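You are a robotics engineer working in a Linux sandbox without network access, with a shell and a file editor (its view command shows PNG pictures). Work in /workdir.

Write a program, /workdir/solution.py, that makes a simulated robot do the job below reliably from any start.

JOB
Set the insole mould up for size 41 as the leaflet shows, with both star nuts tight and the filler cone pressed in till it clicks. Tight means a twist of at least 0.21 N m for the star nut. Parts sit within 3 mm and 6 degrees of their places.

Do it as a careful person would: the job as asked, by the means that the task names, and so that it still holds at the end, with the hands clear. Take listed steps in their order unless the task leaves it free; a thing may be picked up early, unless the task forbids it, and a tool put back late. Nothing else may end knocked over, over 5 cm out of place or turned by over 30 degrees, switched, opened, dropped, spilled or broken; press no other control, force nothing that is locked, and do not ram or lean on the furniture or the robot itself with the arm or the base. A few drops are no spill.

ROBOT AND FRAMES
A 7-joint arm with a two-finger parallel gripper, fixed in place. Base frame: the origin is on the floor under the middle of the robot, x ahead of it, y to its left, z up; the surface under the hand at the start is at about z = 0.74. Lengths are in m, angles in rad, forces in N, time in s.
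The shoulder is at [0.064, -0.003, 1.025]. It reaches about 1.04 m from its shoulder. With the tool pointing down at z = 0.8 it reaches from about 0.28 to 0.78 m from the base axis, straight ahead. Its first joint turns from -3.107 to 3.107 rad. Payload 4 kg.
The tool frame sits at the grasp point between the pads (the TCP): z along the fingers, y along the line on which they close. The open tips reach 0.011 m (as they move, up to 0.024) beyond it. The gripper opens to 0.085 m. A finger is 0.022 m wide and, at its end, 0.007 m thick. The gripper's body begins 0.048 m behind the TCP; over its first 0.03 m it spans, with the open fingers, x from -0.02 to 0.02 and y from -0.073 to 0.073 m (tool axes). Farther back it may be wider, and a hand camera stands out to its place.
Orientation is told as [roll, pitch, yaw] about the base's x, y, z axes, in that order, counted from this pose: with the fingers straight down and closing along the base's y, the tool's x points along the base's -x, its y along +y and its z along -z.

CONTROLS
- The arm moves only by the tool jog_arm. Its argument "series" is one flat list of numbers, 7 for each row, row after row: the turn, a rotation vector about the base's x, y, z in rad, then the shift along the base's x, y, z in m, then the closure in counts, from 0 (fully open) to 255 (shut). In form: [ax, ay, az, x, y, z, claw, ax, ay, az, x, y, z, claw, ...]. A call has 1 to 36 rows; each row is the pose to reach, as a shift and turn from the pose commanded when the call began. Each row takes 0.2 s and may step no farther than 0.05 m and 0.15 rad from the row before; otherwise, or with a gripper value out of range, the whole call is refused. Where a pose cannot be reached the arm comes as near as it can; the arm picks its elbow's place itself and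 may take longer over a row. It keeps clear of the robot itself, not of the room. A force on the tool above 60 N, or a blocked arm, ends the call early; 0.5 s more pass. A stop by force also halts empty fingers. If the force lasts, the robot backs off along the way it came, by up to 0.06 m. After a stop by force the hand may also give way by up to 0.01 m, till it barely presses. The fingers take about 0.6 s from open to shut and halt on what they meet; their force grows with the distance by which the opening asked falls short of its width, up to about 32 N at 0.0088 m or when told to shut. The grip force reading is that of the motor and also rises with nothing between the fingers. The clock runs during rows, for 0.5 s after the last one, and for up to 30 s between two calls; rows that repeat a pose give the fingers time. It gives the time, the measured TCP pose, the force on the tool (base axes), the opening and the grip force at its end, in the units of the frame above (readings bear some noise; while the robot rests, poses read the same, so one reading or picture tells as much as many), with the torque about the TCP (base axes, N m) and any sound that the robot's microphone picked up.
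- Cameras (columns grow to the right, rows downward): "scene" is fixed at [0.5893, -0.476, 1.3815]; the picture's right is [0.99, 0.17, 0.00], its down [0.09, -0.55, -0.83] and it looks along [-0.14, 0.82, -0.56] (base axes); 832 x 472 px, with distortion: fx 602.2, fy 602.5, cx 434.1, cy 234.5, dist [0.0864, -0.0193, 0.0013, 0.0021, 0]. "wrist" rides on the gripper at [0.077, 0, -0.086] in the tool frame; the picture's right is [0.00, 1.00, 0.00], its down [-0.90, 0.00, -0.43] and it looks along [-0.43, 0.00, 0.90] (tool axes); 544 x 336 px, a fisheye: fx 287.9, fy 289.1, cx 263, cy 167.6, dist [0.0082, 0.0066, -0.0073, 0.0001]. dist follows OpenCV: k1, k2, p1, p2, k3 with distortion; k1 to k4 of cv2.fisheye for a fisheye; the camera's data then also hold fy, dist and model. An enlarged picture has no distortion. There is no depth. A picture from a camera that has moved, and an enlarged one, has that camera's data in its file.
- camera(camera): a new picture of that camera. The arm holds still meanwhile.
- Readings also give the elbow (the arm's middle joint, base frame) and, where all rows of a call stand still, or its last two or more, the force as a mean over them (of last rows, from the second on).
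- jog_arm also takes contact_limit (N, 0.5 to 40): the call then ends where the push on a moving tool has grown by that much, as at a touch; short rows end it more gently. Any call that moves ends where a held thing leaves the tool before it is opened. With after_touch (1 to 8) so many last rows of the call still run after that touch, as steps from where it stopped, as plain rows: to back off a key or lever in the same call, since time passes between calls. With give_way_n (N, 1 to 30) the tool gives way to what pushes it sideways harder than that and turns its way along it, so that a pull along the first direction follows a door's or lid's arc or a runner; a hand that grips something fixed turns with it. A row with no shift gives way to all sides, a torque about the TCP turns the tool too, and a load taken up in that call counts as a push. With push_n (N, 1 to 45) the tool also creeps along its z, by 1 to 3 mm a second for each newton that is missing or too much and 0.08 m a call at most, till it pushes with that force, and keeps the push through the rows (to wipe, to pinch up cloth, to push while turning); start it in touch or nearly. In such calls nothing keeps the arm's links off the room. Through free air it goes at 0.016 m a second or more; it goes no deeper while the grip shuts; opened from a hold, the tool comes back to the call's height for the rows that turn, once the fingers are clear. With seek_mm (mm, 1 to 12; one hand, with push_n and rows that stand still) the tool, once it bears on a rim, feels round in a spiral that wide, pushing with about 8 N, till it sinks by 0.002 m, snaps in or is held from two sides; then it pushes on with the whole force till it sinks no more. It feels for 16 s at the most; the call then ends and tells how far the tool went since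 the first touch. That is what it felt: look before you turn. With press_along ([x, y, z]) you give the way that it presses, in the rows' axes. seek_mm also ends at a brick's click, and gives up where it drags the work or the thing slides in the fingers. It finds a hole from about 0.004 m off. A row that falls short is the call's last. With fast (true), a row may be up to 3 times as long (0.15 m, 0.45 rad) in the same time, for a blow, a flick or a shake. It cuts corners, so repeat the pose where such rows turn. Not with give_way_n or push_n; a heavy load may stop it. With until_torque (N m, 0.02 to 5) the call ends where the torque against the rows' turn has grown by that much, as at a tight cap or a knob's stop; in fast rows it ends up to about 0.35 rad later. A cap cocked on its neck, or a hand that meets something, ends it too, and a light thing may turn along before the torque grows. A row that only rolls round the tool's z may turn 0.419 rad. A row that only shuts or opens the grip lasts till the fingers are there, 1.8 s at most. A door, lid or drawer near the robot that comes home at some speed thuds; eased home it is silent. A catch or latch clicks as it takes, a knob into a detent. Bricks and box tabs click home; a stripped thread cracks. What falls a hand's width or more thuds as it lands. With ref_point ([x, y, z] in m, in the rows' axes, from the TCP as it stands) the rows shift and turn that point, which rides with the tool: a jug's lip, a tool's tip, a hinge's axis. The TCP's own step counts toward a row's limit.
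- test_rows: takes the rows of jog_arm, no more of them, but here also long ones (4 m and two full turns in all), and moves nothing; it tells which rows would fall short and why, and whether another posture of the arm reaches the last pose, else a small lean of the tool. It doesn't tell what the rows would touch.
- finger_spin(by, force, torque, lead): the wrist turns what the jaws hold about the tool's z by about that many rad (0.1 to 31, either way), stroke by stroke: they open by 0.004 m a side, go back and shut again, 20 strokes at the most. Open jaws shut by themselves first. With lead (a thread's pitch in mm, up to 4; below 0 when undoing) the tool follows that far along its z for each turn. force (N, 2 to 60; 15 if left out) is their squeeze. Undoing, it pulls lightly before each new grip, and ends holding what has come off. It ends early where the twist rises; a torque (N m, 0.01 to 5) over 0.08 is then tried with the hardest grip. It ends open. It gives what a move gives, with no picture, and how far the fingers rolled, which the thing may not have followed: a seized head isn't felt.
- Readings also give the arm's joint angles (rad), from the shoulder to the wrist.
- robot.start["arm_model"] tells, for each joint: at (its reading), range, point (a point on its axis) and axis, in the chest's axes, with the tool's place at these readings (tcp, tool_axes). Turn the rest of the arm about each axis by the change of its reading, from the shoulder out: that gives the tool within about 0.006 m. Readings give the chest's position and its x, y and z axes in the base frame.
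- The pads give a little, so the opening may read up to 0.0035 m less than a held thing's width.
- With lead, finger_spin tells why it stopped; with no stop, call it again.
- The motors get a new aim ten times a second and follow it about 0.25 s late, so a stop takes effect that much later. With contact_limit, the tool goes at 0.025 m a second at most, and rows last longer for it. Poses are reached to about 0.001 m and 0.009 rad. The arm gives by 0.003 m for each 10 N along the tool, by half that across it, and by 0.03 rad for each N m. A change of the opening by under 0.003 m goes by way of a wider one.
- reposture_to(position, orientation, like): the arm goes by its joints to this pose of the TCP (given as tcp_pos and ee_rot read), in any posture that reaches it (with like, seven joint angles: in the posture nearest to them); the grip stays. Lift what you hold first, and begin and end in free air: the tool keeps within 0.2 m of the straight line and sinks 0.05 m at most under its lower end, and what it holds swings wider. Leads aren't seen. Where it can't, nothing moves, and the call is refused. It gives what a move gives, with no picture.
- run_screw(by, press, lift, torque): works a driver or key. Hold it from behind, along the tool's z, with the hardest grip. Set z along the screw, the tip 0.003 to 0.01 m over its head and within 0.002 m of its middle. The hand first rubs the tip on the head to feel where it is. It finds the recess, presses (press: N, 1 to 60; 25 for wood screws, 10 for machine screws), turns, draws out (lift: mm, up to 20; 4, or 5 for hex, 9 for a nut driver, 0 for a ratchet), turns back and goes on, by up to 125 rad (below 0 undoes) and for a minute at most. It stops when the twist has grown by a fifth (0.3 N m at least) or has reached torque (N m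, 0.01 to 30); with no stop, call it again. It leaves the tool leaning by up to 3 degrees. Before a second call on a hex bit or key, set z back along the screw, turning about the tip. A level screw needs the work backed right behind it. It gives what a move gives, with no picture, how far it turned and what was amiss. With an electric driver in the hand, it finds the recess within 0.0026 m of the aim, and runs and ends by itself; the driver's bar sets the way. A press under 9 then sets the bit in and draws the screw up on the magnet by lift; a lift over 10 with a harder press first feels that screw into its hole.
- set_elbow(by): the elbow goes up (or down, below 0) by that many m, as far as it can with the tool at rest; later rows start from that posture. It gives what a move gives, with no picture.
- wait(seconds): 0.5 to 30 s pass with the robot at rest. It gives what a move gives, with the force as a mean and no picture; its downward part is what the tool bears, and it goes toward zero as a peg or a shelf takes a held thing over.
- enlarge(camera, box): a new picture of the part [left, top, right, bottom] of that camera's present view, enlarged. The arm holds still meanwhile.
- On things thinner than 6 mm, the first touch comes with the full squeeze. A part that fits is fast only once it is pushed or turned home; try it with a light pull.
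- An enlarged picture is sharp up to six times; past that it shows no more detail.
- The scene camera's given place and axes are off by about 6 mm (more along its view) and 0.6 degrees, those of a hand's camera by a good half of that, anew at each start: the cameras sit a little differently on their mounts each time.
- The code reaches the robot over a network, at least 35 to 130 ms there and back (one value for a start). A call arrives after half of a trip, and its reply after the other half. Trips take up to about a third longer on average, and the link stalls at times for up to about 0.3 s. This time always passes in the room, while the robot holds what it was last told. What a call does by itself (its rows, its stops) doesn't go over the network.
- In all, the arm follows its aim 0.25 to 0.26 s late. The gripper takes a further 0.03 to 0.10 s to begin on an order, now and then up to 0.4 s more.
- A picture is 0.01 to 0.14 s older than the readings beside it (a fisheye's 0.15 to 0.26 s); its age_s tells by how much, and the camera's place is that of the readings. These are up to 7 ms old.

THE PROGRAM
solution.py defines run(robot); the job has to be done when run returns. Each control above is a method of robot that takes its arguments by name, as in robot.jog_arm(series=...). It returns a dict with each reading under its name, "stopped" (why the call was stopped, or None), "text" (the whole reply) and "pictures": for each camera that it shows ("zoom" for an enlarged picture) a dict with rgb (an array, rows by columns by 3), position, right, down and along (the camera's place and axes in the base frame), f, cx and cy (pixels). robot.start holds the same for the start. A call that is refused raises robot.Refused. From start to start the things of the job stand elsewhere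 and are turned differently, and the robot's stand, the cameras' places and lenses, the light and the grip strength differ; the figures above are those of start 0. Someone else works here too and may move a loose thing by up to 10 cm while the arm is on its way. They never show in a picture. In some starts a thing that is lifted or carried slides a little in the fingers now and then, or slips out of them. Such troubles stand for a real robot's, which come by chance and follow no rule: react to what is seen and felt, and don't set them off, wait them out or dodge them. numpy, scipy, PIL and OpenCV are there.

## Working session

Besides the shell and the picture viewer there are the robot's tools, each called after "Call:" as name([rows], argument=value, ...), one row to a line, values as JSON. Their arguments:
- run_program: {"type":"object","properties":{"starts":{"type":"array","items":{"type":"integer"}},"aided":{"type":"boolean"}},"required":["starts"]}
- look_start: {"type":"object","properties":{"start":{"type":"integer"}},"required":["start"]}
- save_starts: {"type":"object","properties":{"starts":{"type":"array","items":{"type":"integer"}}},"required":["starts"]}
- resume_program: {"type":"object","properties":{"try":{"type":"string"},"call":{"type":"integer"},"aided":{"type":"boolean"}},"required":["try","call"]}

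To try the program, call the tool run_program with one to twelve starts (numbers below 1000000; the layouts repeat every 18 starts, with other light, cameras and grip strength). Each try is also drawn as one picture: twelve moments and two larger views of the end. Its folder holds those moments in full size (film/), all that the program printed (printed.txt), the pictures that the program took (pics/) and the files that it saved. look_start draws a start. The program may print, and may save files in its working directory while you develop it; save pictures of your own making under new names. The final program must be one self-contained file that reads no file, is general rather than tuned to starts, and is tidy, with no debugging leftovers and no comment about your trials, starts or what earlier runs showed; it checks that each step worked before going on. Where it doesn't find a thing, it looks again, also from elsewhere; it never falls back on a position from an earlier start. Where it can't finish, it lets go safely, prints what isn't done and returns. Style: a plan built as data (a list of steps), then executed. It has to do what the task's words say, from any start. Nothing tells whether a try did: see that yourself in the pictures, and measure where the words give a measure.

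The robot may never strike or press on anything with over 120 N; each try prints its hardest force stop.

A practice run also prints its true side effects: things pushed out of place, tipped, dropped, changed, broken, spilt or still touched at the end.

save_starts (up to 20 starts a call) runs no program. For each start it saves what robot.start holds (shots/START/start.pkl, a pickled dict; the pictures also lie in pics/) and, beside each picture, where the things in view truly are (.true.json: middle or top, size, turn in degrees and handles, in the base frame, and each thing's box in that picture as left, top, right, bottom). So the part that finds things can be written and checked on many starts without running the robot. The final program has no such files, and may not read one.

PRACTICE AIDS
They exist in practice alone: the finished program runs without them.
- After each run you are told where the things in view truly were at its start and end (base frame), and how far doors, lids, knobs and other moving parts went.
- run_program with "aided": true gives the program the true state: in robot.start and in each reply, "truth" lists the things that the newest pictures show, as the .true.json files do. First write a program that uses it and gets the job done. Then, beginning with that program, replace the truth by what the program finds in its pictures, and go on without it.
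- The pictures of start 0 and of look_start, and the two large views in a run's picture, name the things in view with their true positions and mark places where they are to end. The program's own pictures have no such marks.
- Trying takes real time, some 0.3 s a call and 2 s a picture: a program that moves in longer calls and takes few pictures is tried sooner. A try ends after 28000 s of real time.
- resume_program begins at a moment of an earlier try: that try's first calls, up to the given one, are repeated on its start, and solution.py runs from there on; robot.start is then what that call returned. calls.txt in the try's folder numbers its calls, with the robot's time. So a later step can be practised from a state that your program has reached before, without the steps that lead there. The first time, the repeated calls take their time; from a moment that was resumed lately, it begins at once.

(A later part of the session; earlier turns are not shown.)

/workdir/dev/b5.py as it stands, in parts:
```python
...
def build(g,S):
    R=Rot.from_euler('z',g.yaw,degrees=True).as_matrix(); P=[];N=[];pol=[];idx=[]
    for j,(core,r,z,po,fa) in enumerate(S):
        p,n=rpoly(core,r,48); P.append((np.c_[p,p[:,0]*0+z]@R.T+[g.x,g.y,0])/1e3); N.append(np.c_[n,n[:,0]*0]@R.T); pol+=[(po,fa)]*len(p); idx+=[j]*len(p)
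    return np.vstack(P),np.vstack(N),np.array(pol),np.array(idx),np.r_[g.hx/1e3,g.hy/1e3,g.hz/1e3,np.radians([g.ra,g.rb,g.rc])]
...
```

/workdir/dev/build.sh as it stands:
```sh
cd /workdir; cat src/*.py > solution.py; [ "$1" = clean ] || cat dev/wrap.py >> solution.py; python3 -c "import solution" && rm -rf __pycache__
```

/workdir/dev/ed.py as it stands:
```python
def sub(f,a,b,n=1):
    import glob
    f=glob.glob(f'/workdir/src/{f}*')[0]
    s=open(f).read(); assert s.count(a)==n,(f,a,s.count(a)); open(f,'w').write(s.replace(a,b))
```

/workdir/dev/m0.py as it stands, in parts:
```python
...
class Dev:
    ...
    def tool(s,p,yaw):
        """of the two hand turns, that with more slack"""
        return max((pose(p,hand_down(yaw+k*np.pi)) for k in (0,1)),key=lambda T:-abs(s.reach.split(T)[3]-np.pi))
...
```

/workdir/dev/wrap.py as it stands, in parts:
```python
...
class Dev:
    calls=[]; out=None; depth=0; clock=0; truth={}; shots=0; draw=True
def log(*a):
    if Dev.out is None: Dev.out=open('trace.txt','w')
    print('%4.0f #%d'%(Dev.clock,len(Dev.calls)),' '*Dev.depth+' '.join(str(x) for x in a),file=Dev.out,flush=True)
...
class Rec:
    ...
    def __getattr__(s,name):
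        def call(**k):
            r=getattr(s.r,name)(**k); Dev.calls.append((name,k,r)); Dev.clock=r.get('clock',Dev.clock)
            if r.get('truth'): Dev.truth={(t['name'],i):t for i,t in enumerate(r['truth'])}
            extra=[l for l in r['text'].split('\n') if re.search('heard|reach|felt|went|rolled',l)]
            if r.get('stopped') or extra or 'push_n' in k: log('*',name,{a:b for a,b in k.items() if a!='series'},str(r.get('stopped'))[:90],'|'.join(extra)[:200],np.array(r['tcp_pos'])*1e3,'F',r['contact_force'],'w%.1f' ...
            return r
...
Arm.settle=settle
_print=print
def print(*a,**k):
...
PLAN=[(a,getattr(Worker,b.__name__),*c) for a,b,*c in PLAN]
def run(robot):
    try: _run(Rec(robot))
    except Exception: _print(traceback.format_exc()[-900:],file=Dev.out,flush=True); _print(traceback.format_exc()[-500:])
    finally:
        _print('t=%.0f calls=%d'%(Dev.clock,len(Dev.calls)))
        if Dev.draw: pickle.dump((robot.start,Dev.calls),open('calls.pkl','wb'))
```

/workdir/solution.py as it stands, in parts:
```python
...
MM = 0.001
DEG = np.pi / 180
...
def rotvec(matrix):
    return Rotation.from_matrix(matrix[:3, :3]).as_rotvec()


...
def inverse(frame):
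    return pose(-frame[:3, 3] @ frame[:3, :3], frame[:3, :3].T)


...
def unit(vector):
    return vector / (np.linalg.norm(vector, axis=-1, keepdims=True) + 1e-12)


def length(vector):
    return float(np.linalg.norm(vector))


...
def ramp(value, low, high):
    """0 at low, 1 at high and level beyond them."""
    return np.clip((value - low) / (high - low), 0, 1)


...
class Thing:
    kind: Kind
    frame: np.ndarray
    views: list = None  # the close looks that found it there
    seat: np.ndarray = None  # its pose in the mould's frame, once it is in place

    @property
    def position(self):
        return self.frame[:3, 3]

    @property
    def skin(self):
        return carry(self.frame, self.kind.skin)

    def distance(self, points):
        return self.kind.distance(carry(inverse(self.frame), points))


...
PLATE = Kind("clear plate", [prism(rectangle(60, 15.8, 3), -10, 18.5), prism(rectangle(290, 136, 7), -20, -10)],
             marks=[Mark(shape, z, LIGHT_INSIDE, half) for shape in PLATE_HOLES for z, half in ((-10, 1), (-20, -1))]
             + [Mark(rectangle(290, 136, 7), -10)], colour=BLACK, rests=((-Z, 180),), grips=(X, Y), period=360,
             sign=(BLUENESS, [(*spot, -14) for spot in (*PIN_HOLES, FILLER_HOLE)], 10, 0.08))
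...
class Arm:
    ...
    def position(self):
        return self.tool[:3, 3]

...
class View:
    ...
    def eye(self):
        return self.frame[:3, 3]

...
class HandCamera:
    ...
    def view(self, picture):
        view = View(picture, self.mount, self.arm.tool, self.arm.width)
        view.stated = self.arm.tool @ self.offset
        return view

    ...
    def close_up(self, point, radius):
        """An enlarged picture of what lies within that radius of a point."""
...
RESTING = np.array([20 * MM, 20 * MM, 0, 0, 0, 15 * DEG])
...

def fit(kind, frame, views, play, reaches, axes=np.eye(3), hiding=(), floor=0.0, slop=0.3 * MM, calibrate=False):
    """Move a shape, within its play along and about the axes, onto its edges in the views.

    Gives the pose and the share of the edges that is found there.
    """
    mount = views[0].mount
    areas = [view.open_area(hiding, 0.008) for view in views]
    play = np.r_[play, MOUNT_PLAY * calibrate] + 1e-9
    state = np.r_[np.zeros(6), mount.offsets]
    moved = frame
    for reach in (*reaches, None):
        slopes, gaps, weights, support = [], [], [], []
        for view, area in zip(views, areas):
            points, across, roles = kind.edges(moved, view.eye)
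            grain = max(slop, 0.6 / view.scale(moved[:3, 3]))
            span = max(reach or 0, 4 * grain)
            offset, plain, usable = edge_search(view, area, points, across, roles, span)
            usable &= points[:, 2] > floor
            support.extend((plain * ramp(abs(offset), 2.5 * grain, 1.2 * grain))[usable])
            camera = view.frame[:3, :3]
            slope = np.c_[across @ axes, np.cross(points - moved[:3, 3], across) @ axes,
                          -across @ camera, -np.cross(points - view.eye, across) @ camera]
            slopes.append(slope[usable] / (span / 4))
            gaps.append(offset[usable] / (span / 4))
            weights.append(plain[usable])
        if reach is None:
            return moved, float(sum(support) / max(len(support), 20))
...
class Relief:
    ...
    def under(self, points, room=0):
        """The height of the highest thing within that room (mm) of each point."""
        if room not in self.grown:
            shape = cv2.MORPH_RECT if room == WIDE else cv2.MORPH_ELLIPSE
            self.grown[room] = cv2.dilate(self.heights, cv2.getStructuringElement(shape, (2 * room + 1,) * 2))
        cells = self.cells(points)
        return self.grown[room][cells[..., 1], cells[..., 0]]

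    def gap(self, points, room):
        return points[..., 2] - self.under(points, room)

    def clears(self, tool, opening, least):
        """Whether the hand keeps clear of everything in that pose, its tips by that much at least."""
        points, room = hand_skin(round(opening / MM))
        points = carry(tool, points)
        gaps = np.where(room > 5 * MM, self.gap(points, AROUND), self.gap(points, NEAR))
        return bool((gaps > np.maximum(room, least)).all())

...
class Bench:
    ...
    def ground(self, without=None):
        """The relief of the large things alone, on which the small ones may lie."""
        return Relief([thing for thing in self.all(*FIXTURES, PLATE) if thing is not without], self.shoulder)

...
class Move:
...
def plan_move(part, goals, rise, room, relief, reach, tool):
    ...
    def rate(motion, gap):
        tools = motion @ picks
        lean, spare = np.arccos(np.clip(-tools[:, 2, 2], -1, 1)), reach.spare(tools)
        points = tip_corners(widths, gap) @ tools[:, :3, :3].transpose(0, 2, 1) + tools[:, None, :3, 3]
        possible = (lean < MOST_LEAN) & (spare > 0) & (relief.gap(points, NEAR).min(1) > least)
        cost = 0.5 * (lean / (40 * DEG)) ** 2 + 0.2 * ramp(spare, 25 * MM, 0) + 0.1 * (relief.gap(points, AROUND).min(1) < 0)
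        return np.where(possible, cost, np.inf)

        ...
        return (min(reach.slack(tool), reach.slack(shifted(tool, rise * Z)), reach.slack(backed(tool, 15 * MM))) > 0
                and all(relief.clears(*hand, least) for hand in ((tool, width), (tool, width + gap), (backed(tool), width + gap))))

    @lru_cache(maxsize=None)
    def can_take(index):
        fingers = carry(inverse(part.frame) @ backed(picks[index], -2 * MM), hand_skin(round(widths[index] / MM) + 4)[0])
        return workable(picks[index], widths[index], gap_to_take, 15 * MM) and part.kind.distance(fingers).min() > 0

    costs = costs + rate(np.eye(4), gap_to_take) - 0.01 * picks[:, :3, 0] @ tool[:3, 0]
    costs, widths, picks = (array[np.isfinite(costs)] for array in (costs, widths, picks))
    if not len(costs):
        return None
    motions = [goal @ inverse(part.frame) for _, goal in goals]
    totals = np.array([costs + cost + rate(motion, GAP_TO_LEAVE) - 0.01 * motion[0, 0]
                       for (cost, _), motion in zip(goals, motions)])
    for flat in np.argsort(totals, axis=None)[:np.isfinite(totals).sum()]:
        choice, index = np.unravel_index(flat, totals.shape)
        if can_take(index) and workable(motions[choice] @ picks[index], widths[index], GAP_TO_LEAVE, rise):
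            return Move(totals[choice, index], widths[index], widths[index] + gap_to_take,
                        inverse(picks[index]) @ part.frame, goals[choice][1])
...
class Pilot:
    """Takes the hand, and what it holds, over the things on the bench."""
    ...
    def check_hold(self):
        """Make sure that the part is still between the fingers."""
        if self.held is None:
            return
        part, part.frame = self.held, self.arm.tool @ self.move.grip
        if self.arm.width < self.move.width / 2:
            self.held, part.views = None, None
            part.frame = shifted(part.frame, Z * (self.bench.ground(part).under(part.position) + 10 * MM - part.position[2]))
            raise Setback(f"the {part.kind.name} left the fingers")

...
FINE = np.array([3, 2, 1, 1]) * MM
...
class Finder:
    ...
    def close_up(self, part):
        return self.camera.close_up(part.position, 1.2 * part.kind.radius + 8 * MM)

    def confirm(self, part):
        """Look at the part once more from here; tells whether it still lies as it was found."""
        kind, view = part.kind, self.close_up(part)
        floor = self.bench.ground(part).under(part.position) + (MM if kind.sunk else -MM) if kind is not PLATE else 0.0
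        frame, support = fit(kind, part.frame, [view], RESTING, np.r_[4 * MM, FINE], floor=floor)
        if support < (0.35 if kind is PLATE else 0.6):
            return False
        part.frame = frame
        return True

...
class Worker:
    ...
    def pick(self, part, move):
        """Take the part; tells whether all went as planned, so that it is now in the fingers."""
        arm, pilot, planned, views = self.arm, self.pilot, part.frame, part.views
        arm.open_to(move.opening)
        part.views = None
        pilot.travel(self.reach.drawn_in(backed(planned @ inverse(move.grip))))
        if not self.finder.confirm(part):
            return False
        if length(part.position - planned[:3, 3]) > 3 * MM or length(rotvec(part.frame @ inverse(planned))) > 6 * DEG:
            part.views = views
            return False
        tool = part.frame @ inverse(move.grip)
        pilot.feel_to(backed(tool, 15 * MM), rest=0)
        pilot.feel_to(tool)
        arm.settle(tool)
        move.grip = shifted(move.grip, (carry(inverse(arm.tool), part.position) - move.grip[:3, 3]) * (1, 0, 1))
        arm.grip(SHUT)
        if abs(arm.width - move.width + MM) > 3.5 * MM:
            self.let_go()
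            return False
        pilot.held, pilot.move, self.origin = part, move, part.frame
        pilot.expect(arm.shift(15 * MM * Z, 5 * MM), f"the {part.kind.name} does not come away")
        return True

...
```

View /workdir/dev/v/a.png

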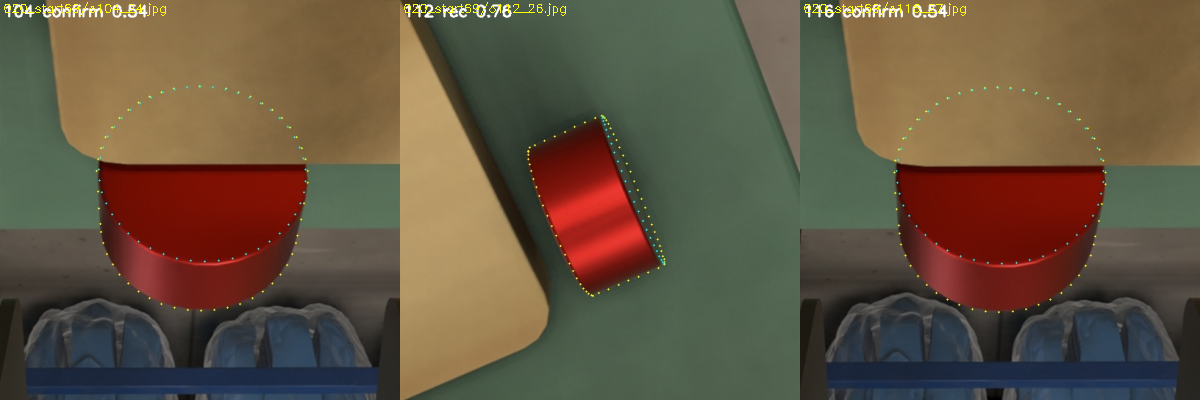

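```bash
cd /workdir && cp -r src src_020 && python3 - <<'E'
exec(open('/workdir/dev/ed.py').read())
sub('50','''def fit(kind, frame, views, play, reaches, axes=np.eye(3), hiding=(), floor=0.0, slop=0.3 * MM, calibrate=False):''',
'''def fit(kind, frame, views, play, reaches, axes=np.eye(3), hiding=(), floor=0.0, ground=None, slop=0.3 * MM,
        calibrate=False):''')
sub('50','''            usable &= points[:, 2] > floor
''','''            usable &= ground.shows(points, view.eye) if ground else points[:, 2] > floor
''')
sub('70','''    def clears(self, tool''','''    def shows(self, points, eye):
        """Which of the points the eye sees over the things."""
        rays = points[:, None] + unit(eye - points)[:, None] * np.arange(0, 60, 3)[:, None] * MM
        return self.gap(rays, 0).min(1) > -MM

    def clears(self, tool''')
sub('80','''        kind, view = part.kind, self.close_up(part)
        floor = self.bench.ground(part).under(part.position) + (MM if kind.sunk else -MM) if kind is not PLATE else 0.0
        frame, support = fit(kind, part.frame, [view], RESTING, np.r_[4 * MM, FINE], floor=floor)
        if support < (0.35 if kind is PLATE else 0.6):
''','''        ground = None if part.kind is PLATE else self.bench.ground()
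        frame, support = fit(part.kind, part.frame, [self.close_up(part)], RESTING, np.r_[4 * MM, FINE], ground=ground)
        if support < (0.35 if part.kind is PLATE else 0.55):
''')
sub('20','''    seat: np.ndarray = None  # its pose in the mould's frame, once it is in place
''','''    seat: np.ndarray = None  # its pose in the mould's frame, once it is in place
    misses: tuple = ()  # how the tool was turned at each attempt that failed to take it
''')
sub('70','''    costs = costs + rate(np.eye(4), gap_to_take) - 0.01 * picks[:, :3, 0] @ tool[:3, 0]
''','''    costs = costs + rate(np.eye(4), gap_to_take) - 0.01 * picks[:, :3, 0] @ tool[:3, 0]
    for miss in part.misses:
        costs += 0.3 * ramp((picks[:, :3, :3] * miss).sum((1, 2)), 2.6, 3)
''')
sub('85','''        part.views = None
        pilot.travel(self.reach''','''        part.views, part.misses = None, (*part.misses, (planned @ inverse(move.grip))[:3, :3])
        pilot.travel(self.reach''')
sub('85','''        pilot.held, pilot.move, self.origin = part, move, part.frame
''','''        pilot.held, pilot.move, self.origin, part.misses = part, move, part.frame, ()
''')
sub('85','''        if not self.finder.confirm(part):
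            return False
        if length(part.position - planned[:3, 3]) > 3 * MM or length(rotvec(part.frame @ inverse(planned))) > 6 * DEG:
            part.views = views
''','''        if not self.finder.confirm(part):
            return False
        if length(part.position - planned[:3, 3]) > 3 * MM or length(rotvec(part.frame @ inverse(planned))) > 6 * DEG:
            part.views, part.misses = views, part.misses[:-1]
''')
s=open('dev/wrap.py').read()
s=s.replace("shots=0; draw=True","shots=0; draw=True; inject=False; drops={}; rng=None")
s=s.replace("""            r=getattr(s.r,name)(**k);""","""            if name=='jog_arm' and Dev.inject and len(k['series'])>7*7:
                Dev.inject=False; n=len(k['series'])//7; c=int(Dev.rng.integers(4,n+1)); ser=list(k['series'][:7*c]); ser[-1]=ser[-8]=60.0
                call(series=ser); r=call(series=[0.0]*6+[255.0]); r['stopped']='injected drop'; log('INJECTED DROP',c,n); return r
            r=getattr(s.r,name)(**k);""")
s=s.replace("_print=print","""_travel=Pilot.travel
def travel(s,target,descend=True):
    if s.held and Dev.drops.get(s.held.kind.name,0)>Dev.rng.random() and length(target[:2,3]-s.arm.position[:2])>.08:
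        Dev.inject=True; Dev.drops[s.held.kind.name]=0
    try: _travel(s,target,descend)
    finally: Dev.inject=False
Pilot.travel=travel
_print=print""")
s=s.replace("""def run(robot):
""","""def run(robot):
    Dev.rng=np.random.default_rng(int(np.asarray(robot.start['pictures']['wrist']['rgb']).sum()))
""")
open('dev/wrap.py','w').write(s)
open('dev/build.sh','w').write('''cd /workdir; cat src/*.py > solution.py; [ "$1" = clean ] || cat dev/wrap.py >> solution.py; [ -z "$2" ] || echo "$2" >> solution.py; python3 -c "import solution" && rm -rf __pycache__\n''')
E
sh dev/build.sh dev "Dev.drops={'arch core':.3,'heel core':.3,'size plug 41':.35,'toe core':.3,'ball core':.3,'guide pin':.5,'clear plate':.6,'star nut':.5,'filler cone':.6}"; tail -3 solution.py; python3 dev/p1.py 33 | cut -c1-300; rm -f runs/019_*/calls.pkl
```

```text
        _print('t=%.0f calls=%d'%(Dev.clock,len(Dev.calls)))
        if Dev.draw: pickle.dump((robot.start,Dev.calls),open('calls.pkl','wb'))
Dev.drops={'arch core':.3,'heel core':.3,'size plug 41':.35,'toe core':.3,'ball core':.3,'guide pin':.5,'clear plate':.6,'star nut':.5,'filler cone':.6}
33 !clear plate q0.53 e1 y0 3.2s | arch S2.3/w14/0>50 0.7/w21 | heel S2.0/w14/0>50 1.2/w28/5>5 | plug 0.6/w18 | toe 1.0/w17 | ball 0.5/w20 | pin 0.4/w10 | pin 0.4/w10 | plat 0.3/w16 | nut 0.4/w29 | nut 0.5/w29/10>10 | cone 0.5/w40
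```

Call:
run_program(starts=[72,73,74,75,77,78,80,82,84,86,87,88], aided=true)

```text
start 72: the program ran to its end; ended at 537 s after 302 calls; force stops 0; side effects: none; picture: runs/021_start72/film.png
truly, at the start (base frame, m): insole mould middle [0.426, 0.403, 0.767], turned -72.0 degrees; heel core middle [0.686, 0.071, 0.747], turned 23.0 degrees; arch core middle [0.806, 0.274, 0.747], turned 42.0 degrees; gold size plug middle [0.607, 0.083, 0.765], turned -45.0 degrees; ball core middle [0.582, 0.207, 0.765], turned -45.0 degrees; toe core middle [0.706, 0.247, 0.765], turned -152.0 degrees; guide pin middle [0.674, 0.306, 0.767], turned 135.0 degrees; guide pin middle [0.745, 0.235, 0.767], turned 135.0 degrees; clear mould plate middle [0.164, 0.685, 0.783], turned 45.0 degrees; star nut middle [0.179, 0.544, 0.758], turned -87.0 degrees; star nut middle [0.592, 0.476, 0.749], turned -64.0 degrees; filler cone middle [0.805, 0.144, 0.764], turned 7.0 degrees; grey size plug middle [0.564, 0.126, 0.765], turned -45.0 degrees; mould parts board middle [0.639, 0.2, 0.749], turned -45.0 degrees; mould leaflet middle [0.655, 0.621, 0.873], turned -45.0 degrees
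truly, at the end (base frame, m): insole mould middle [0.426, 0.403, 0.767], turned -72.0 degrees; heel core middle [0.395, 0.494, 0.761], turned 79.0 degrees; arch core middle [0.41, 0.44, 0.761], turned -72.0 degrees; gold size plug middle [0.428, 0.389, 0.761], turned -72.0 degrees; ball core middle [0.445, 0.347, 0.761], turned -72.0 degrees; toe core middle [0.465, 0.306, 0.761], turned -146.0 degrees; guide pin middle [0.337, 0.512, 0.776], turned 141.0 degrees; guide pin middle [0.711, 0.249, 0.78], turned 124.0 degrees; clear mould plate middle [0.164, 0.685, 0.783], turned 45.0 degrees; star nut middle [0.592, 0.476, 0.749], turned -64.0 degrees; filler cone middle [0.805, 0.144, 0.764], turned 7.0 degrees; mould parts board middle [0.639, 0.2, 0.749], turned -45.0 degrees; grey size plug middle [0.564, 0.126, 0.765], turned -45.0 degrees; upturned shoe middle [1.031, 0.281, 0.82], turned -45.0 degrees; mould leaflet middle [0.655, 0.621, 0.873], turned -45.0 degrees
setback: the heel core left the fingers
setback: the size plug 41 left the fingers
setback: the guide pin left the fingers
setback: there is no way to grip the guide pin
setback: there is no way to grip the guide pin
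setback: there is no way to grip the guide pin
setback: there is no way to grip the guide pin
setback: there is no way to grip the guide pin
not done: put in the second guide pin; check the cores and pins; lay the clear plate on; set the first star nut on its stud; tighten the first star nut; set the second star nut on its stud; tighten the second star nut; set the filler cone in the plate; press the filler cone till it clicks
t=537 calls=302

start 73: the program ran to its end; ended at 1691 s after 794 calls; force stops 0; side effects: none; picture: runs/021_start73/film.png
truly, at the start (base frame, m): insole mould middle [0.4, 0.369, 0.767], turned -137.0 degrees; heel core middle [0.577, 0.365, 0.747], turned 63.0 degrees; arch core middle [0.681, 0.103, 0.747], turned -70.0 degrees; gold size plug middle [0.528, 0.074, 0.765], turned -45.0 degrees; ball core middle [0.502, 0.198, 0.765], turned -45.0 degrees; toe core middle [0.702, 0.209, 0.765], turned 8.0 degrees; guide pin middle [0.594, 0.297, 0.767], turned 135.0 degrees; guide pin middle [0.665, 0.227, 0.767], turned 135.0 degrees; clear mould plate middle [0.055, 0.728, 0.768], turned -44.0 degrees; star nut middle [0.266, 0.525, 0.749], turned 26.0 degrees; star nut middle [0.189, 0.419, 0.749], turned -125.0 degrees; filler cone middle [0.655, 0.368, 0.755], turned -56.0 degrees; mould lid board middle [0.147, 0.635, 0.751], turned -45.0 degrees
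truly, at the end (base frame, m): insole mould middle [0.4, 0.369, 0.767], turned -137.0 degrees; heel core middle [0.471, 0.434, 0.761], turned 81.0 degrees; arch core middle [0.427, 0.399, 0.761], turned -137.0 degrees; gold size plug middle [0.388, 0.361, 0.761], turned -137.0 degrees; ball core middle [0.357, 0.328, 0.761], turned 43.0 degrees; toe core middle [0.328, 0.293, 0.761], turned 7.0 degrees; guide pin middle [0.463, 0.495, 0.776], turned 138.0 degrees; guide pin middle [0.269, 0.316, 0.776], turned 137.0 degrees; clear mould plate middle [0.399, 0.369, 0.789], turned -137.0 degrees; star nut middle [0.361, 0.411, 0.788], turned -37.0 degrees; star nut middle [0.438, 0.327, 0.788], turned -157.0 degrees; filler cone middle [0.335, 0.315, 0.795], turned -60.0 degrees; grey size plug middle [0.485, 0.116, 0.765], turned -45.0 degrees; mould parts board middle [0.559, 0.191, 0.749], turned -45.0 degrees; mould lid board middle [0.147, 0.635, 0.751], turned -45.0 degrees; mould leaflet middle [0.629, 0.593, 0.873], turned -34.0 degrees
setback: the heel core left the fingers
setback: the toe core left the fingers
setback: the toe core left the fingers
setback: the guide pin left the fingers
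setback: the star nut left the fingers
setback: the filler cone left the fingers
done: the mould is set up for size 41
t=1691 calls=794

start 74: the program ran to its end; ended at 500 s after 286 calls; force stops 0; side effects: none; picture: runs/021_start74/film.png
truly, at the start (base frame, m): insole mould middle [0.481, 0.51, 0.767], turned -32.0 degrees; heel core middle [0.75, 0.168, 0.747], turned -8.0 degrees; arch core middle [0.636, 0.097, 0.747], turned 123.0 degrees; gold size plug middle [0.607, 0.154, 0.765], turned -45.0 degrees; ball core middle [0.582, 0.278, 0.765], turned -45.0 degrees; toe core middle [0.676, 0.156, 0.747], turned 17.0 degrees; guide pin middle [0.674, 0.377, 0.767], turned 135.0 degrees; guide pin middle [0.745, 0.306, 0.767], turned 135.0 degrees; clear mould plate middle [0.156, 0.725, 0.783], turned 45.0 degrees; star nut middle [0.197, 0.507, 0.749], turned 129.0 degrees; star nut middle [0.365, 0.351, 0.749], turned -103.0 degrees; filler cone middle [0.839, 0.246, 0.764], turned 52.0 degrees; grey size plug middle [0.564, 0.197, 0.765], turned -45.0 degrees; mould parts board middle [0.639, 0.271, 0.749], turned -45.0 degrees
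truly, at the end (base frame, m): insole mould middle [0.481, 0.51, 0.767], turned -32.0 degrees; heel core middle [0.399, 0.561, 0.761], turned 37.0 degrees; arch core middle [0.445, 0.528, 0.761], turned 149.0 degrees; gold size plug middle [0.491, 0.5, 0.761], turned -32.0 degrees; ball core middle [0.531, 0.48, 0.761], turned -32.0 degrees; toe core middle [0.573, 0.462, 0.761], turned 132.0 degrees; guide pin middle [0.342, 0.538, 0.776], turned 136.0 degrees; guide pin middle [0.636, 0.371, 0.78], turned 139.0 degrees; clear mould plate middle [0.156, 0.725, 0.783], turned 45.0 degrees; star nut middle [0.197, 0.507, 0.749], turned 129.0 degrees; star nut middle [0.365, 0.351, 0.749], turned -103.0 degrees; filler cone middle [0.839, 0.246, 0.764], turned 52.0 degrees; mould parts board middle [0.639, 0.271, 0.749], turned -45.0 degrees; grey size plug middle [0.564, 0.197, 0.765], turned -45.0 degrees; mould leaflet middle [0.704, 0.662, 0.873], turned -48.0 degrees
setback: the size plug 41 left the fingers
setback: the toe core left the fingers
setback: the guide pin left the fingers
setback: there is no way to grip the guide pin
setback: there is no way to grip the guide pin
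setback: there is no way to grip the guide pin
setback: there is no way to grip the guide pin
setback: there is no way to grip the guide pin
not done: put in the second guide pin; check the cores and pins; lay the clear plate on; set the first star nut on its stud; tighten the first star nut; set the second star nut on its stud; tighten the second star nut; set the filler cone in the plate; press the filler cone till it clicks
t=500 calls=286

start 75: the program ran to its end; ended at 355 s after 241 calls; force stops 0; side effects: none; picture: runs/021_start75/film.png
truly, at the start (base frame, m): insole mould middle [0.443, 0.536, 0.767], turned 137.0 degrees; heel core middle [0.76, 0.332, 0.765], turned -68.0 degrees; arch core middle [0.34, 0.34, 0.747], turned 153.0 degrees; gold size plug middle [0.566, 0.194, 0.765], turned -47.0 degrees; ball core middle [0.545, 0.318, 0.765], turned -47.0 degrees; toe core middle [0.293, 0.526, 0.747], turned 130.0 degrees; guide pin middle [0.641, 0.414, 0.767], turned 133.0 degrees; guide pin middle [0.709, 0.341, 0.767], turned 133.0 degrees; clear mould plate middle [0.171, 0.769, 0.783], turned 43.0 degrees; star nut middle [0.225, 0.606, 0.758], turned -109.0 degrees; star nut middle [0.269, 0.661, 0.758], turned 176.0 degrees; filler cone middle [0.75, 0.234, 0.764], turned -117.0 degrees; grey size plug middle [0.525, 0.238, 0.765], turned -47.0 degrees; mould parts board middle [0.602, 0.309, 0.749], turned -47.0 degrees
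truly, at the end (base frame, m): insole mould middle [0.443, 0.536, 0.767], turned 137.0 degrees; heel core middle [0.671, 0.409, 0.765], turned 171.0 degrees; arch core middle [0.475, 0.511, 0.761], turned 136.0 degrees; gold size plug middle [0.566, 0.194, 0.765], turned -47.0 degrees; ball core middle [0.545, 0.318, 0.765], turned -47.0 degrees; toe core middle [0.293, 0.526, 0.747], turned 130.0 degrees; guide pin middle [0.641, 0.414, 0.767], turned 133.0 degrees; guide pin middle [0.709, 0.341, 0.767], turned 133.0 degrees; clear mould plate middle [0.171, 0.769, 0.783], turned 43.0 degrees; star nut middle [0.225, 0.606, 0.758], turned -109.0 degrees; star nut middle [0.269, 0.661, 0.758], turned 176.0 degrees; filler cone middle [0.75, 0.234, 0.764], turned -117.0 degrees; mould leaflet middle [0.587, 0.774, 0.873], turned -51.0 degrees; mould lid board middle [0.2, 0.738, 0.751], turned -47.0 degrees; mould parts board middle [0.602, 0.309, 0.749], turned -47.0 degrees; grey size plug middle [0.525, 0.238, 0.765], turned -47.0 degrees
setback: the heel core left the fingers
setback: the heel core is not in sight
setback: the heel core is not in sight
setback: the heel core is not in sight
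setback: the heel core is not in sight
setback: the heel core is not in sight
not done: put in the heel core; put in the size 41 plug; put in the toe core; put in the ball core; put in the first guide pin; put in the second guide pin; check the cores and pins; lay the clear plate on; set the first star nut on its stud; tighten the first star nut; set the second star nut on its stud; tighten the second star nut; set the filler cone in the plate; press the filler cone till it clicks
t=355 calls=241

start 77: the program ran to its end; ended at 648 s after 373 calls; force stops 0; side effects: none; picture: runs/021_start77/film.png
truly, at the start (base frame, m): insole mould middle [0.426, 0.469, 0.767], turned -45.0 degrees; heel core middle [0.441, 0.158, 0.747], turned 179.0 degrees; arch core middle [0.758, 0.174, 0.747], turned -153.0 degrees; gold size plug middle [0.571, 0.119, 0.765], turned -45.0 degrees; ball core middle [0.547, 0.243, 0.765], turned -45.0 degrees; toe core middle [0.524, 0.54, 0.747], turned 120.0 degrees; guide pin middle [0.639, 0.342, 0.767], turned 135.0 degrees; guide pin middle [0.709, 0.271, 0.767], turned 135.0 degrees; clear mould plate middle [0.149, 0.676, 0.783], turned 42.0 degrees; star nut middle [0.33, 0.373, 0.749], turned 171.0 degrees; star nut middle [0.236, 0.432, 0.749], turned 32.0 degrees; filler cone middle [0.715, 0.346, 0.764], turned 10.0 degrees; mould lid board middle [0.177, 0.644, 0.751], turned -48.0 degrees
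truly, at the end (base frame, m): insole mould middle [0.426, 0.469, 0.767], turned -45.0 degrees; heel core middle [0.358, 0.536, 0.761], turned 166.0 degrees; arch core middle [0.396, 0.495, 0.761], turned -45.0 degrees; gold size plug middle [0.435, 0.457, 0.761], turned -45.0 degrees; ball core middle [0.469, 0.428, 0.761], turned -46.0 degrees; toe core middle [0.505, 0.4, 0.761], turned 148.0 degrees; guide pin middle [0.297, 0.527, 0.776], turned 138.0 degrees; guide pin middle [0.519, 0.298, 0.745], turned -56.0 degrees; clear mould plate middle [0.149, 0.676, 0.783], turned 42.0 degrees; star nut middle [0.33, 0.373, 0.749], turned 171.0 degrees; star nut middle [0.236, 0.432, 0.749], turned 32.0 degrees; filler cone middle [0.715, 0.346, 0.764], turned 10.0 degrees; mould parts board middle [0.603, 0.235, 0.749], turned -45.0 degrees; grey size plug middle [0.529, 0.161, 0.765], turned -45.0 degrees; mould leaflet middle [0.57, 0.709, 0.873], turned -51.0 degrees; mould lid board middle [0.177, 0.644, 0.751], turned -48.0 degrees
setback: the arch core left the fingers
setback: the arch core left the fingers
setback: the size plug 41 left the fingers
setback: the toe core left the fingers
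setback: the ball core left the fingers
setback: the guide pin left the fingers
setback: there is no way to grip the guide pin
setback: there is no way to grip the guide pin
setback: there is no way to grip the guide pin
setback: there is no way to grip the guide pin
setback: there is no way to grip the guide pin
not done: put in the second guide pin; check the cores and pins; lay the clear plate on; set the first star nut on its stud; tighten the first star nut; set the second star nut on its stud; tighten the second star nut; set the filler cone in the plate; press the filler cone till it clicks
t=648 calls=373

start 78: the program ran to its end; ended at 399 s after 225 calls; force stops 0; side effects: none; picture: runs/021_start78/film.png
truly, at the start (base frame, m): insole mould middle [0.422, 0.46, 0.767], turned -56.0 degrees; heel core middle [0.339, 0.27, 0.747], turned -115.0 degrees; arch core middle [0.621, 0.37, 0.75], turned 132.0 degrees; gold size plug middle [0.536, 0.083, 0.765], turned -45.0 degrees; ball core middle [0.511, 0.207, 0.765], turned -45.0 degrees; toe core middle [0.236, 0.359, 0.747], turned 56.0 degrees; guide pin middle [0.603, 0.306, 0.767], turned 135.0 degrees; guide pin middle [0.674, 0.235, 0.767], turned 135.0 degrees; clear mould plate middle [0.115, 0.679, 0.783], turned 43.0 degrees; star nut middle [0.295, 0.636, 0.758], turned 26.0 degrees; star nut middle [0.152, 0.567, 0.758], turned 126.0 degrees; filler cone middle [0.458, 0.085, 0.764], turned -51.0 degrees; grey size plug middle [0.494, 0.126, 0.765], turned -45.0 degrees; mould parts board middle [0.568, 0.2, 0.749], turned -45.0 degrees; mould leaflet middle [0.576, 0.627, 0.873], turned -48.0 degrees
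truly, at the end (base frame, m): insole mould middle [0.422, 0.46, 0.767], turned -56.0 degrees; heel core middle [0.339, 0.27, 0.747], turned -115.0 degrees; arch core middle [0.574, 0.3, 0.765], turned 55.0 degrees; gold size plug middle [0.536, 0.083, 0.765], turned -45.0 degrees; ball core middle [0.511, 0.207, 0.765], turned -45.0 degrees; toe core middle [0.236, 0.359, 0.747], turned 56.0 degrees; guide pin middle [0.603, 0.306, 0.767], turned 135.0 degrees; guide pin middle [0.674, 0.235, 0.767], turned 135.0 degrees; clear mould plate middle [0.115, 0.679, 0.783], turned 43.0 degrees; star nut middle [0.295, 0.636, 0.758], turned 26.0 degrees; star nut middle [0.152, 0.567, 0.758], turned 126.0 degrees; filler cone middle [0.458, 0.085, 0.764], turned -51.0 degrees; mould parts board middle [0.568, 0.2, 0.749], turned -45.0 degrees; grey size plug middle [0.494, 0.126, 0.765], turned -45.0 degrees; mould leaflet middle [0.576, 0.627, 0.873], turned -48.0 degrees
setback: the arch core left the fingers
setback: the arch core is not in sight
setback: the arch core is not in sight
setback: the arch core is not in sight
setback: the arch core is not in sight
setback: the arch core is not in sight
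not done: put in the arch core; put in the heel core; put in the size 41 plug; put in the toe core; put in the ball core; put in the first guide pin; put in the second guide pin; check the cores and pins; lay the clear plate on; set the first star nut on its stud; tighten the first star nut; set the second star nut on its stud; tighten the second star nut; set the filler cone in the plate; press the filler cone till it clicks
t=399 calls=225

start 80: the program ran to its end; ended at 483 s after 246 calls; force stops 0; side effects: none; picture: runs/021_start80/film.png
truly, at the start (base frame, m): insole mould middle [0.517, 0.353, 0.767], turned -24.0 degrees; heel core middle [0.775, 0.002, 0.747], turned 137.0 degrees; arch core middle [0.5, 0.01, 0.747], turned 143.0 degrees; gold size plug middle [0.642, -0.023, 0.765], turned -45.0 degrees; ball core middle [0.617, 0.101, 0.765], turned -45.0 degrees; toe core middle [0.617, -0.086, 0.747], turned -49.0 degrees; guide pin middle [0.709, 0.2, 0.767], turned 135.0 degrees; guide pin middle [0.78, 0.129, 0.767], turned 135.0 degrees; clear mould plate middle [0.199, 0.575, 0.783], turned 45.0 degrees; star nut middle [0.412, 0.213, 0.749], turned 116.0 degrees; star nut middle [0.319, 0.541, 0.758], turned -127.0 degrees; filler cone middle [0.432, 0.128, 0.764], turned 151.0 degrees; grey size plug middle [0.6, 0.02, 0.765], turned -45.0 degrees; mould parts board middle [0.674, 0.094, 0.749], turned -45.0 degrees
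truly, at the end (base frame, m): insole mould middle [0.517, 0.353, 0.767], turned -24.0 degrees; heel core middle [0.429, 0.391, 0.761], turned 97.0 degrees; arch core middle [0.479, 0.366, 0.761], turned -24.0 degrees; gold size plug middle [0.529, 0.345, 0.761], turned -24.0 degrees; ball core middle [0.572, 0.33, 0.761], turned -24.0 degrees; toe core middle [0.615, 0.317, 0.761], turned -105.0 degrees; guide pin middle [0.39, 0.361, 0.791], turned 152.0 degrees; guide pin middle [0.78, 0.129, 0.767], turned 135.0 degrees; clear mould plate middle [0.199, 0.575, 0.783], turned 45.0 degrees; star nut middle [0.412, 0.213, 0.749], turned 116.0 degrees; star nut middle [0.319, 0.541, 0.758], turned -127.0 degrees; filler cone middle [0.432, 0.128, 0.764], turned 151.0 degrees; mould lid board middle [0.228, 0.546, 0.751], turned -45.0 degrees; cream tray middle [-0.037, 0.861, 0.757], turned -45.0 degrees
setback: the guide pin left the fingers
setback: there is no way to grip the guide pin
setback: there is no way to grip the guide pin
setback: there is no way to grip the guide pin
setback: there is no way to grip the guide pin
setback: there is no way to grip the guide pin
not done: put in the first guide pin; put in the second guide pin; check the cores and pins; lay the clear plate on; set the first star nut on its stud; tighten the first star nut; set the second star nut on its stud; tighten the second star nut; set the filler cone in the plate; press the filler cone till it clicks
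t=483 calls=246

start 82: the program ran to its end; ended at 1204 s after 475 calls; force stops 0; side effects: none; picture: runs/021_start82/film.png
truly, at the start (base frame, m): insole mould middle [0.457, 0.441, 0.767], turned -44.0 degrees; heel core middle [0.775, 0.143, 0.747], turned -136.0 degrees; arch core middle [0.655, 0.429, 0.747], turned -72.0 degrees; gold size plug middle [0.594, 0.071, 0.765], turned -43.0 degrees; ball core middle [0.566, 0.194, 0.765], turned -43.0 degrees; toe core middle [0.709, 0.156, 0.765], turned 176.0 degrees; guide pin middle [0.654, 0.296, 0.767], turned 137.0 degrees; guide pin middle [0.727, 0.227, 0.767], turned 137.0 degrees; clear mould plate middle [0.145, 0.726, 0.769], turned 119.0 degrees; star nut middle [0.305, 0.4, 0.749], turned 43.0 degrees; star nut middle [0.242, 0.512, 0.758], turned -51.0 degrees; filler cone middle [0.361, 0.276, 0.764], turned 177.0 degrees; grey size plug middle [0.55, 0.112, 0.765], turned -43.0 degrees; mould parts board middle [0.622, 0.188, 0.749], turned -43.0 degrees; mould leaflet middle [0.676, 0.619, 0.873], turned -40.0 degrees
truly, at the end (base frame, m): insole mould middle [0.457, 0.441, 0.767], turned -44.0 degrees; heel core middle [0.387, 0.507, 0.761], turned -89.0 degrees; arch core middle [0.426, 0.466, 0.761], turned -44.0 degrees; gold size plug middle [0.465, 0.429, 0.761], turned -44.0 degrees; ball core middle [0.5, 0.401, 0.761], turned -44.0 degrees; toe core middle [0.537, 0.374, 0.761], turned 166.0 degrees; guide pin middle [0.327, 0.496, 0.776], turned 140.0 degrees; guide pin middle [0.518, 0.313, 0.776], turned 144.0 degrees; clear mould plate middle [0.458, 0.44, 0.789], turned -44.0 degrees; star nut middle [0.417, 0.4, 0.788], turned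 -1.0 degrees; star nut middle [0.496, 0.482, 0.788], turned -63.0 degrees; filler cone middle [0.515, 0.38, 0.795], turned 162.0 degrees; mould parts board middle [0.622, 0.188, 0.749], turned -43.0 degrees; grey size plug middle [0.55, 0.112, 0.765], turned -43.0 degrees; mould leaflet middle [0.676, 0.619, 0.873], turned -40.0 degrees
setback: the toe core left the fingers
setback: the clear plate left the fingers
setback: the filler cone left the fingers
done: the mould is set up for size 41
t=1204 calls=475

start 84: the program ran to its end; ended at 405 s after 237 calls; force stops 0; side effects: none; picture: runs/021_start84/film.png
truly, at the start (base frame, m): insole mould middle [0.467, 0.359, 0.767], turned -45.0 degrees; heel core middle [0.356, 0.283, 0.747], turned -73.0 degrees; arch core middle [0.755, 0.183, 0.765], turned -36.0 degrees; gold size plug middle [0.593, 0.002, 0.765], turned -44.0 degrees; ball core middle [0.566, 0.125, 0.765], turned -44.0 degrees; toe core middle [0.777, 0.095, 0.747], turned -49.0 degrees; guide pin middle [0.655, 0.226, 0.767], turned 136.0 degrees; guide pin middle [0.727, 0.157, 0.767], turned 136.0 degrees; clear mould plate middle [0.16, 0.623, 0.783], turned 35.0 degrees; star nut middle [0.453, 0.551, 0.749], turned -92.0 degrees; star nut middle [0.585, 0.436, 0.749], turned 143.0 degrees; filler cone middle [0.698, -0.038, 0.764], turned -97.0 degrees; mould lid board middle [0.184, 0.588, 0.751], turned -55.0 degrees
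truly, at the end (base frame, m): insole mould middle [0.467, 0.359, 0.767], turned -45.0 degrees; heel core middle [0.399, 0.427, 0.761], turned -14.0 degrees; arch core middle [0.436, 0.385, 0.761], turned -46.0 degrees; gold size plug middle [0.474, 0.347, 0.761], turned -45.0 degrees; ball core middle [0.545, 0.204, 0.747], turned -46.0 degrees; toe core middle [0.545, 0.291, 0.761], turned -50.0 degrees; guide pin middle [0.655, 0.226, 0.767], turned 136.0 degrees; guide pin middle [0.727, 0.157, 0.767], turned 136.0 degrees; clear mould plate middle [0.16, 0.623, 0.783], turned 35.0 degrees; star nut middle [0.453, 0.551, 0.749], turned -92.0 degrees; star nut middle [0.585, 0.436, 0.749], turned 143.0 degrees; filler cone middle [0.698, -0.038, 0.764], turned -97.0 degrees; mould parts board middle [0.622, 0.119, 0.749], turned -44.0 degrees; grey size plug middle [0.55, 0.043, 0.765], turned -44.0 degrees; mould leaflet middle [0.663, 0.562, 0.873], turned -48.0 degrees
setback: the ball core left the fingers
setback: there is no way to grip the ball core
setback: there is no way to grip the ball core
setback: there is no way to grip the ball core
setback: there is no way to grip the ball core
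setback: there is no way to grip the ball core
not done: put in the ball core; put in the first guide pin; put in the second guide pin; check the cores and pins; lay the clear plate on; set the first star nut on its stud; tighten the first star nut; set the second star nut on its stud; tighten the second star nut; set the filler cone in the plate; press the filler cone till it clicks
t=405 calls=237

start 86: the program ran to its end; ended at 1753 s after 788 calls; force stops 0; side effects: none; picture: runs/021_start86/film.png
truly, at the start (base frame, m): insole mould middle [0.364, 0.478, 0.767], turned -137.0 degrees; heel core middle [0.371, 0.221, 0.747], turned -101.0 degrees; arch core middle [0.8, 0.296, 0.747], turned -80.0 degrees; gold size plug middle [0.607, 0.083, 0.765], turned -45.0 degrees; ball core middle [0.582, 0.207, 0.765], turned -45.0 degrees; toe core middle [0.332, 0.29, 0.747], turned -21.0 degrees; guide pin middle [0.674, 0.306, 0.767], turned 135.0 degrees; guide pin middle [0.745, 0.235, 0.767], turned 135.0 degrees; clear mould plate middle [0.188, 0.665, 0.783], turned 45.0 degrees; star nut middle [0.553, 0.419, 0.749], turned -27.0 degrees; star nut middle [0.266, 0.56, 0.758], turned 160.0 degrees; filler cone middle [0.403, 0.324, 0.764], turned 164.0 degrees; grey size plug middle [0.564, 0.126, 0.765], turned -45.0 degrees; mould parts board middle [0.639, 0.2, 0.749], turned -45.0 degrees
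truly, at the end (base frame, m): insole mould middle [0.364, 0.478, 0.767], turned -137.0 degrees; heel core middle [0.434, 0.544, 0.761], turned -114.0 degrees; arch core middle [0.391, 0.508, 0.761], turned 43.0 degrees; gold size plug middle [0.351, 0.471, 0.761], turned -137.0 degrees; ball core middle [0.321, 0.437, 0.761], turned 43.0 degrees; toe core middle [0.293, 0.402, 0.761], turned -21.0 degrees; guide pin middle [0.425, 0.605, 0.776], turned 132.0 degrees; guide pin middle [0.233, 0.424, 0.776], turned 122.0 degrees; clear mould plate middle [0.364, 0.479, 0.789], turned -136.0 degrees; star nut middle [0.403, 0.437, 0.788], turned -37.0 degrees; star nut middle [0.325, 0.52, 0.788], turned 145.0 degrees; filler cone middle [0.301, 0.425, 0.795], turned 161.0 degrees; mould lid board middle [0.218, 0.635, 0.751], turned -45.0 degrees; mould leaflet middle [0.668, 0.61, 0.873], turned -44.0 degrees; grey size plug middle [0.564, 0.126, 0.765], turned -45.0 degrees; mould parts board middle [0.639, 0.2, 0.749], turned -45.0 degrees
setback: the arch core left the fingers
setback: the arch core left the fingers
setback: the arch core left the fingers
setback: the size plug 41 left the fingers
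setback: the size plug 41 left the fingers
setback: the ball core left the fingers
setback: the clear plate left the fingers
done: the mould is set up for size 41
t=1753 calls=788

start 87: the program ran to its end; ended at 302 s after 179 calls; force stops 0; side effects: mould arch on the floor; picture: runs/021_start87/film.png
truly, at the start (base frame, m): insole mould middle [0.387, 0.459, 0.767], turned 59.0 degrees; heel core middle [0.436, 0.178, 0.754], turned -46.0 degrees; arch core middle [0.527, 0.076, 0.751], turned 12.0 degrees; gold size plug middle [0.571, 0.119, 0.765], turned -45.0 degrees; ball core middle [0.547, 0.243, 0.765], turned -45.0 degrees; toe core middle [0.706, 0.151, 0.747], turned 66.0 degrees; guide pin middle [0.639, 0.342, 0.767], turned 135.0 degrees; guide pin middle [0.709, 0.271, 0.767], turned 135.0 degrees; clear mould plate middle [0.176, 0.683, 0.783], turned 48.0 degrees; star nut middle [0.341, 0.699, 0.758], turned -53.0 degrees; star nut middle [0.17, 0.498, 0.758], turned -61.0 degrees; filler cone middle [0.483, 0.321, 0.764], turned -152.0 degrees; mould lid board middle [0.207, 0.655, 0.751], turned -42.0 degrees
truly, at the end (base frame, m): insole mould middle [0.387, 0.459, 0.767], turned 59.0 degrees; heel core middle [0.436, 0.178, 0.754], turned -46.0 degrees; gold size plug middle [0.571, 0.119, 0.765], turned -45.0 degrees; ball core middle [0.547, 0.243, 0.765], turned -45.0 degrees; toe core middle [0.706, 0.151, 0.747], turned 66.0 degrees; guide pin middle [0.639, 0.342, 0.767], turned 135.0 degrees; guide pin middle [0.709, 0.271, 0.767], turned 135.0 degrees; clear mould plate middle [0.176, 0.683, 0.783], turned 48.0 degrees; star nut middle [0.341, 0.699, 0.758], turned -53.0 degrees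; star nut middle [0.17, 0.498, 0.758], turned -61.0 degrees; filler cone middle [0.53, 0.404, 0.755], turned 98.0 degrees; mould leaflet middle [0.62, 0.663, 0.873], turned -49.0 degrees; mould lid board middle [0.207, 0.655, 0.751], turned -42.0 degrees; mould parts board middle [0.603, 0.235, 0.749], turned -45.0 degrees; grey size plug middle [0.529, 0.161, 0.765], turned -45.0 degrees
setback: the arch core left the fingers
setback: the arch core is not in sight
setback: the arch core is not in sight
setback: the arch core is not in sight
setback: the arch core is not in sight
setback: the arch core is not in sight
not done: put in the arch core; put in the heel core; put in the size 41 plug; put in the toe core; put in the ball core; put in the first guide pin; put in the second guide pin; check the cores and pins; lay the clear plate on; set the first star nut on its stud; tighten the first star nut; set the second star nut on its stud; tighten the second star nut; set the filler cone in the plate; press the filler cone till it clicks
t=302 calls=179

start 88: the program ran to its end; ended at 1079 s after 604 calls; force stops 0; side effects: none; picture: runs/021_start88/film.png
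truly, at the start (base frame, m): insole mould middle [0.471, 0.425, 0.767], turned -42.0 degrees; heel core middle [0.783, 0.173, 0.747], turned 66.0 degrees; arch core middle [0.757, 0.324, 0.747], turned 169.0 degrees; gold size plug middle [0.607, 0.083, 0.765], turned -45.0 degrees; ball core middle [0.582, 0.207, 0.765], turned -45.0 degrees; toe core middle [0.486, 0.222, 0.747], turned 122.0 degrees; guide pin middle [0.674, 0.306, 0.767], turned 135.0 degrees; guide pin middle [0.745, 0.235, 0.767], turned 135.0 degrees; clear mould plate middle [0.183, 0.667, 0.783], turned 49.0 degrees; star nut middle [0.386, 0.272, 0.749], turned -36.0 degrees; star nut middle [0.308, 0.403, 0.749], turned 164.0 degrees; filler cone middle [0.577, 0.493, 0.764], turned 47.0 degrees; mould lid board middle [0.215, 0.64, 0.751], turned -41.0 degrees
truly, at the end (base frame, m): insole mould middle [0.471, 0.425, 0.767], turned -42.0 degrees; heel core middle [0.4, 0.489, 0.761], turned 147.0 degrees; arch core middle [0.439, 0.449, 0.761], turned -42.0 degrees; gold size plug middle [0.48, 0.413, 0.761], turned -42.0 degrees; ball core middle [0.516, 0.386, 0.761], turned -42.0 degrees; toe core middle [0.553, 0.361, 0.761], turned 132.0 degrees; guide pin middle [0.34, 0.476, 0.776], turned 127.0 degrees; guide pin middle [0.536, 0.299, 0.776], turned 126.0 degrees; clear mould plate middle [0.472, 0.425, 0.789], turned -42.0 degrees; star nut middle [0.444, 0.398, 0.793], turned -65.0 degrees; star nut middle [0.308, 0.403, 0.749], turned 164.0 degrees; filler cone middle [0.577, 0.493, 0.764], turned 47.0 degrees; mould parts board middle [0.639, 0.2, 0.749], turned -45.0 degrees; grey size plug middle [0.564, 0.126, 0.765], turned -45.0 degrees; mould leaflet middle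 [0.656, 0.624, 0.873], turned -48.0 degrees
setback: the size plug 41 left the fingers
setback: the ball core left the fingers
setback: the star nut left the fingers
setback: the star nut is not in sight
setback: the star nut is not in sight
setback: the star nut is not in sight
setback: the star nut is not in sight
setback: the star nut is not in sight
not done: set the first star nut on its stud; tighten the first star nut; set the second star nut on its stud; tighten the second star nut; set the filler cone in the plate; press the filler cone till it clicks
t=1079 calls=604
```

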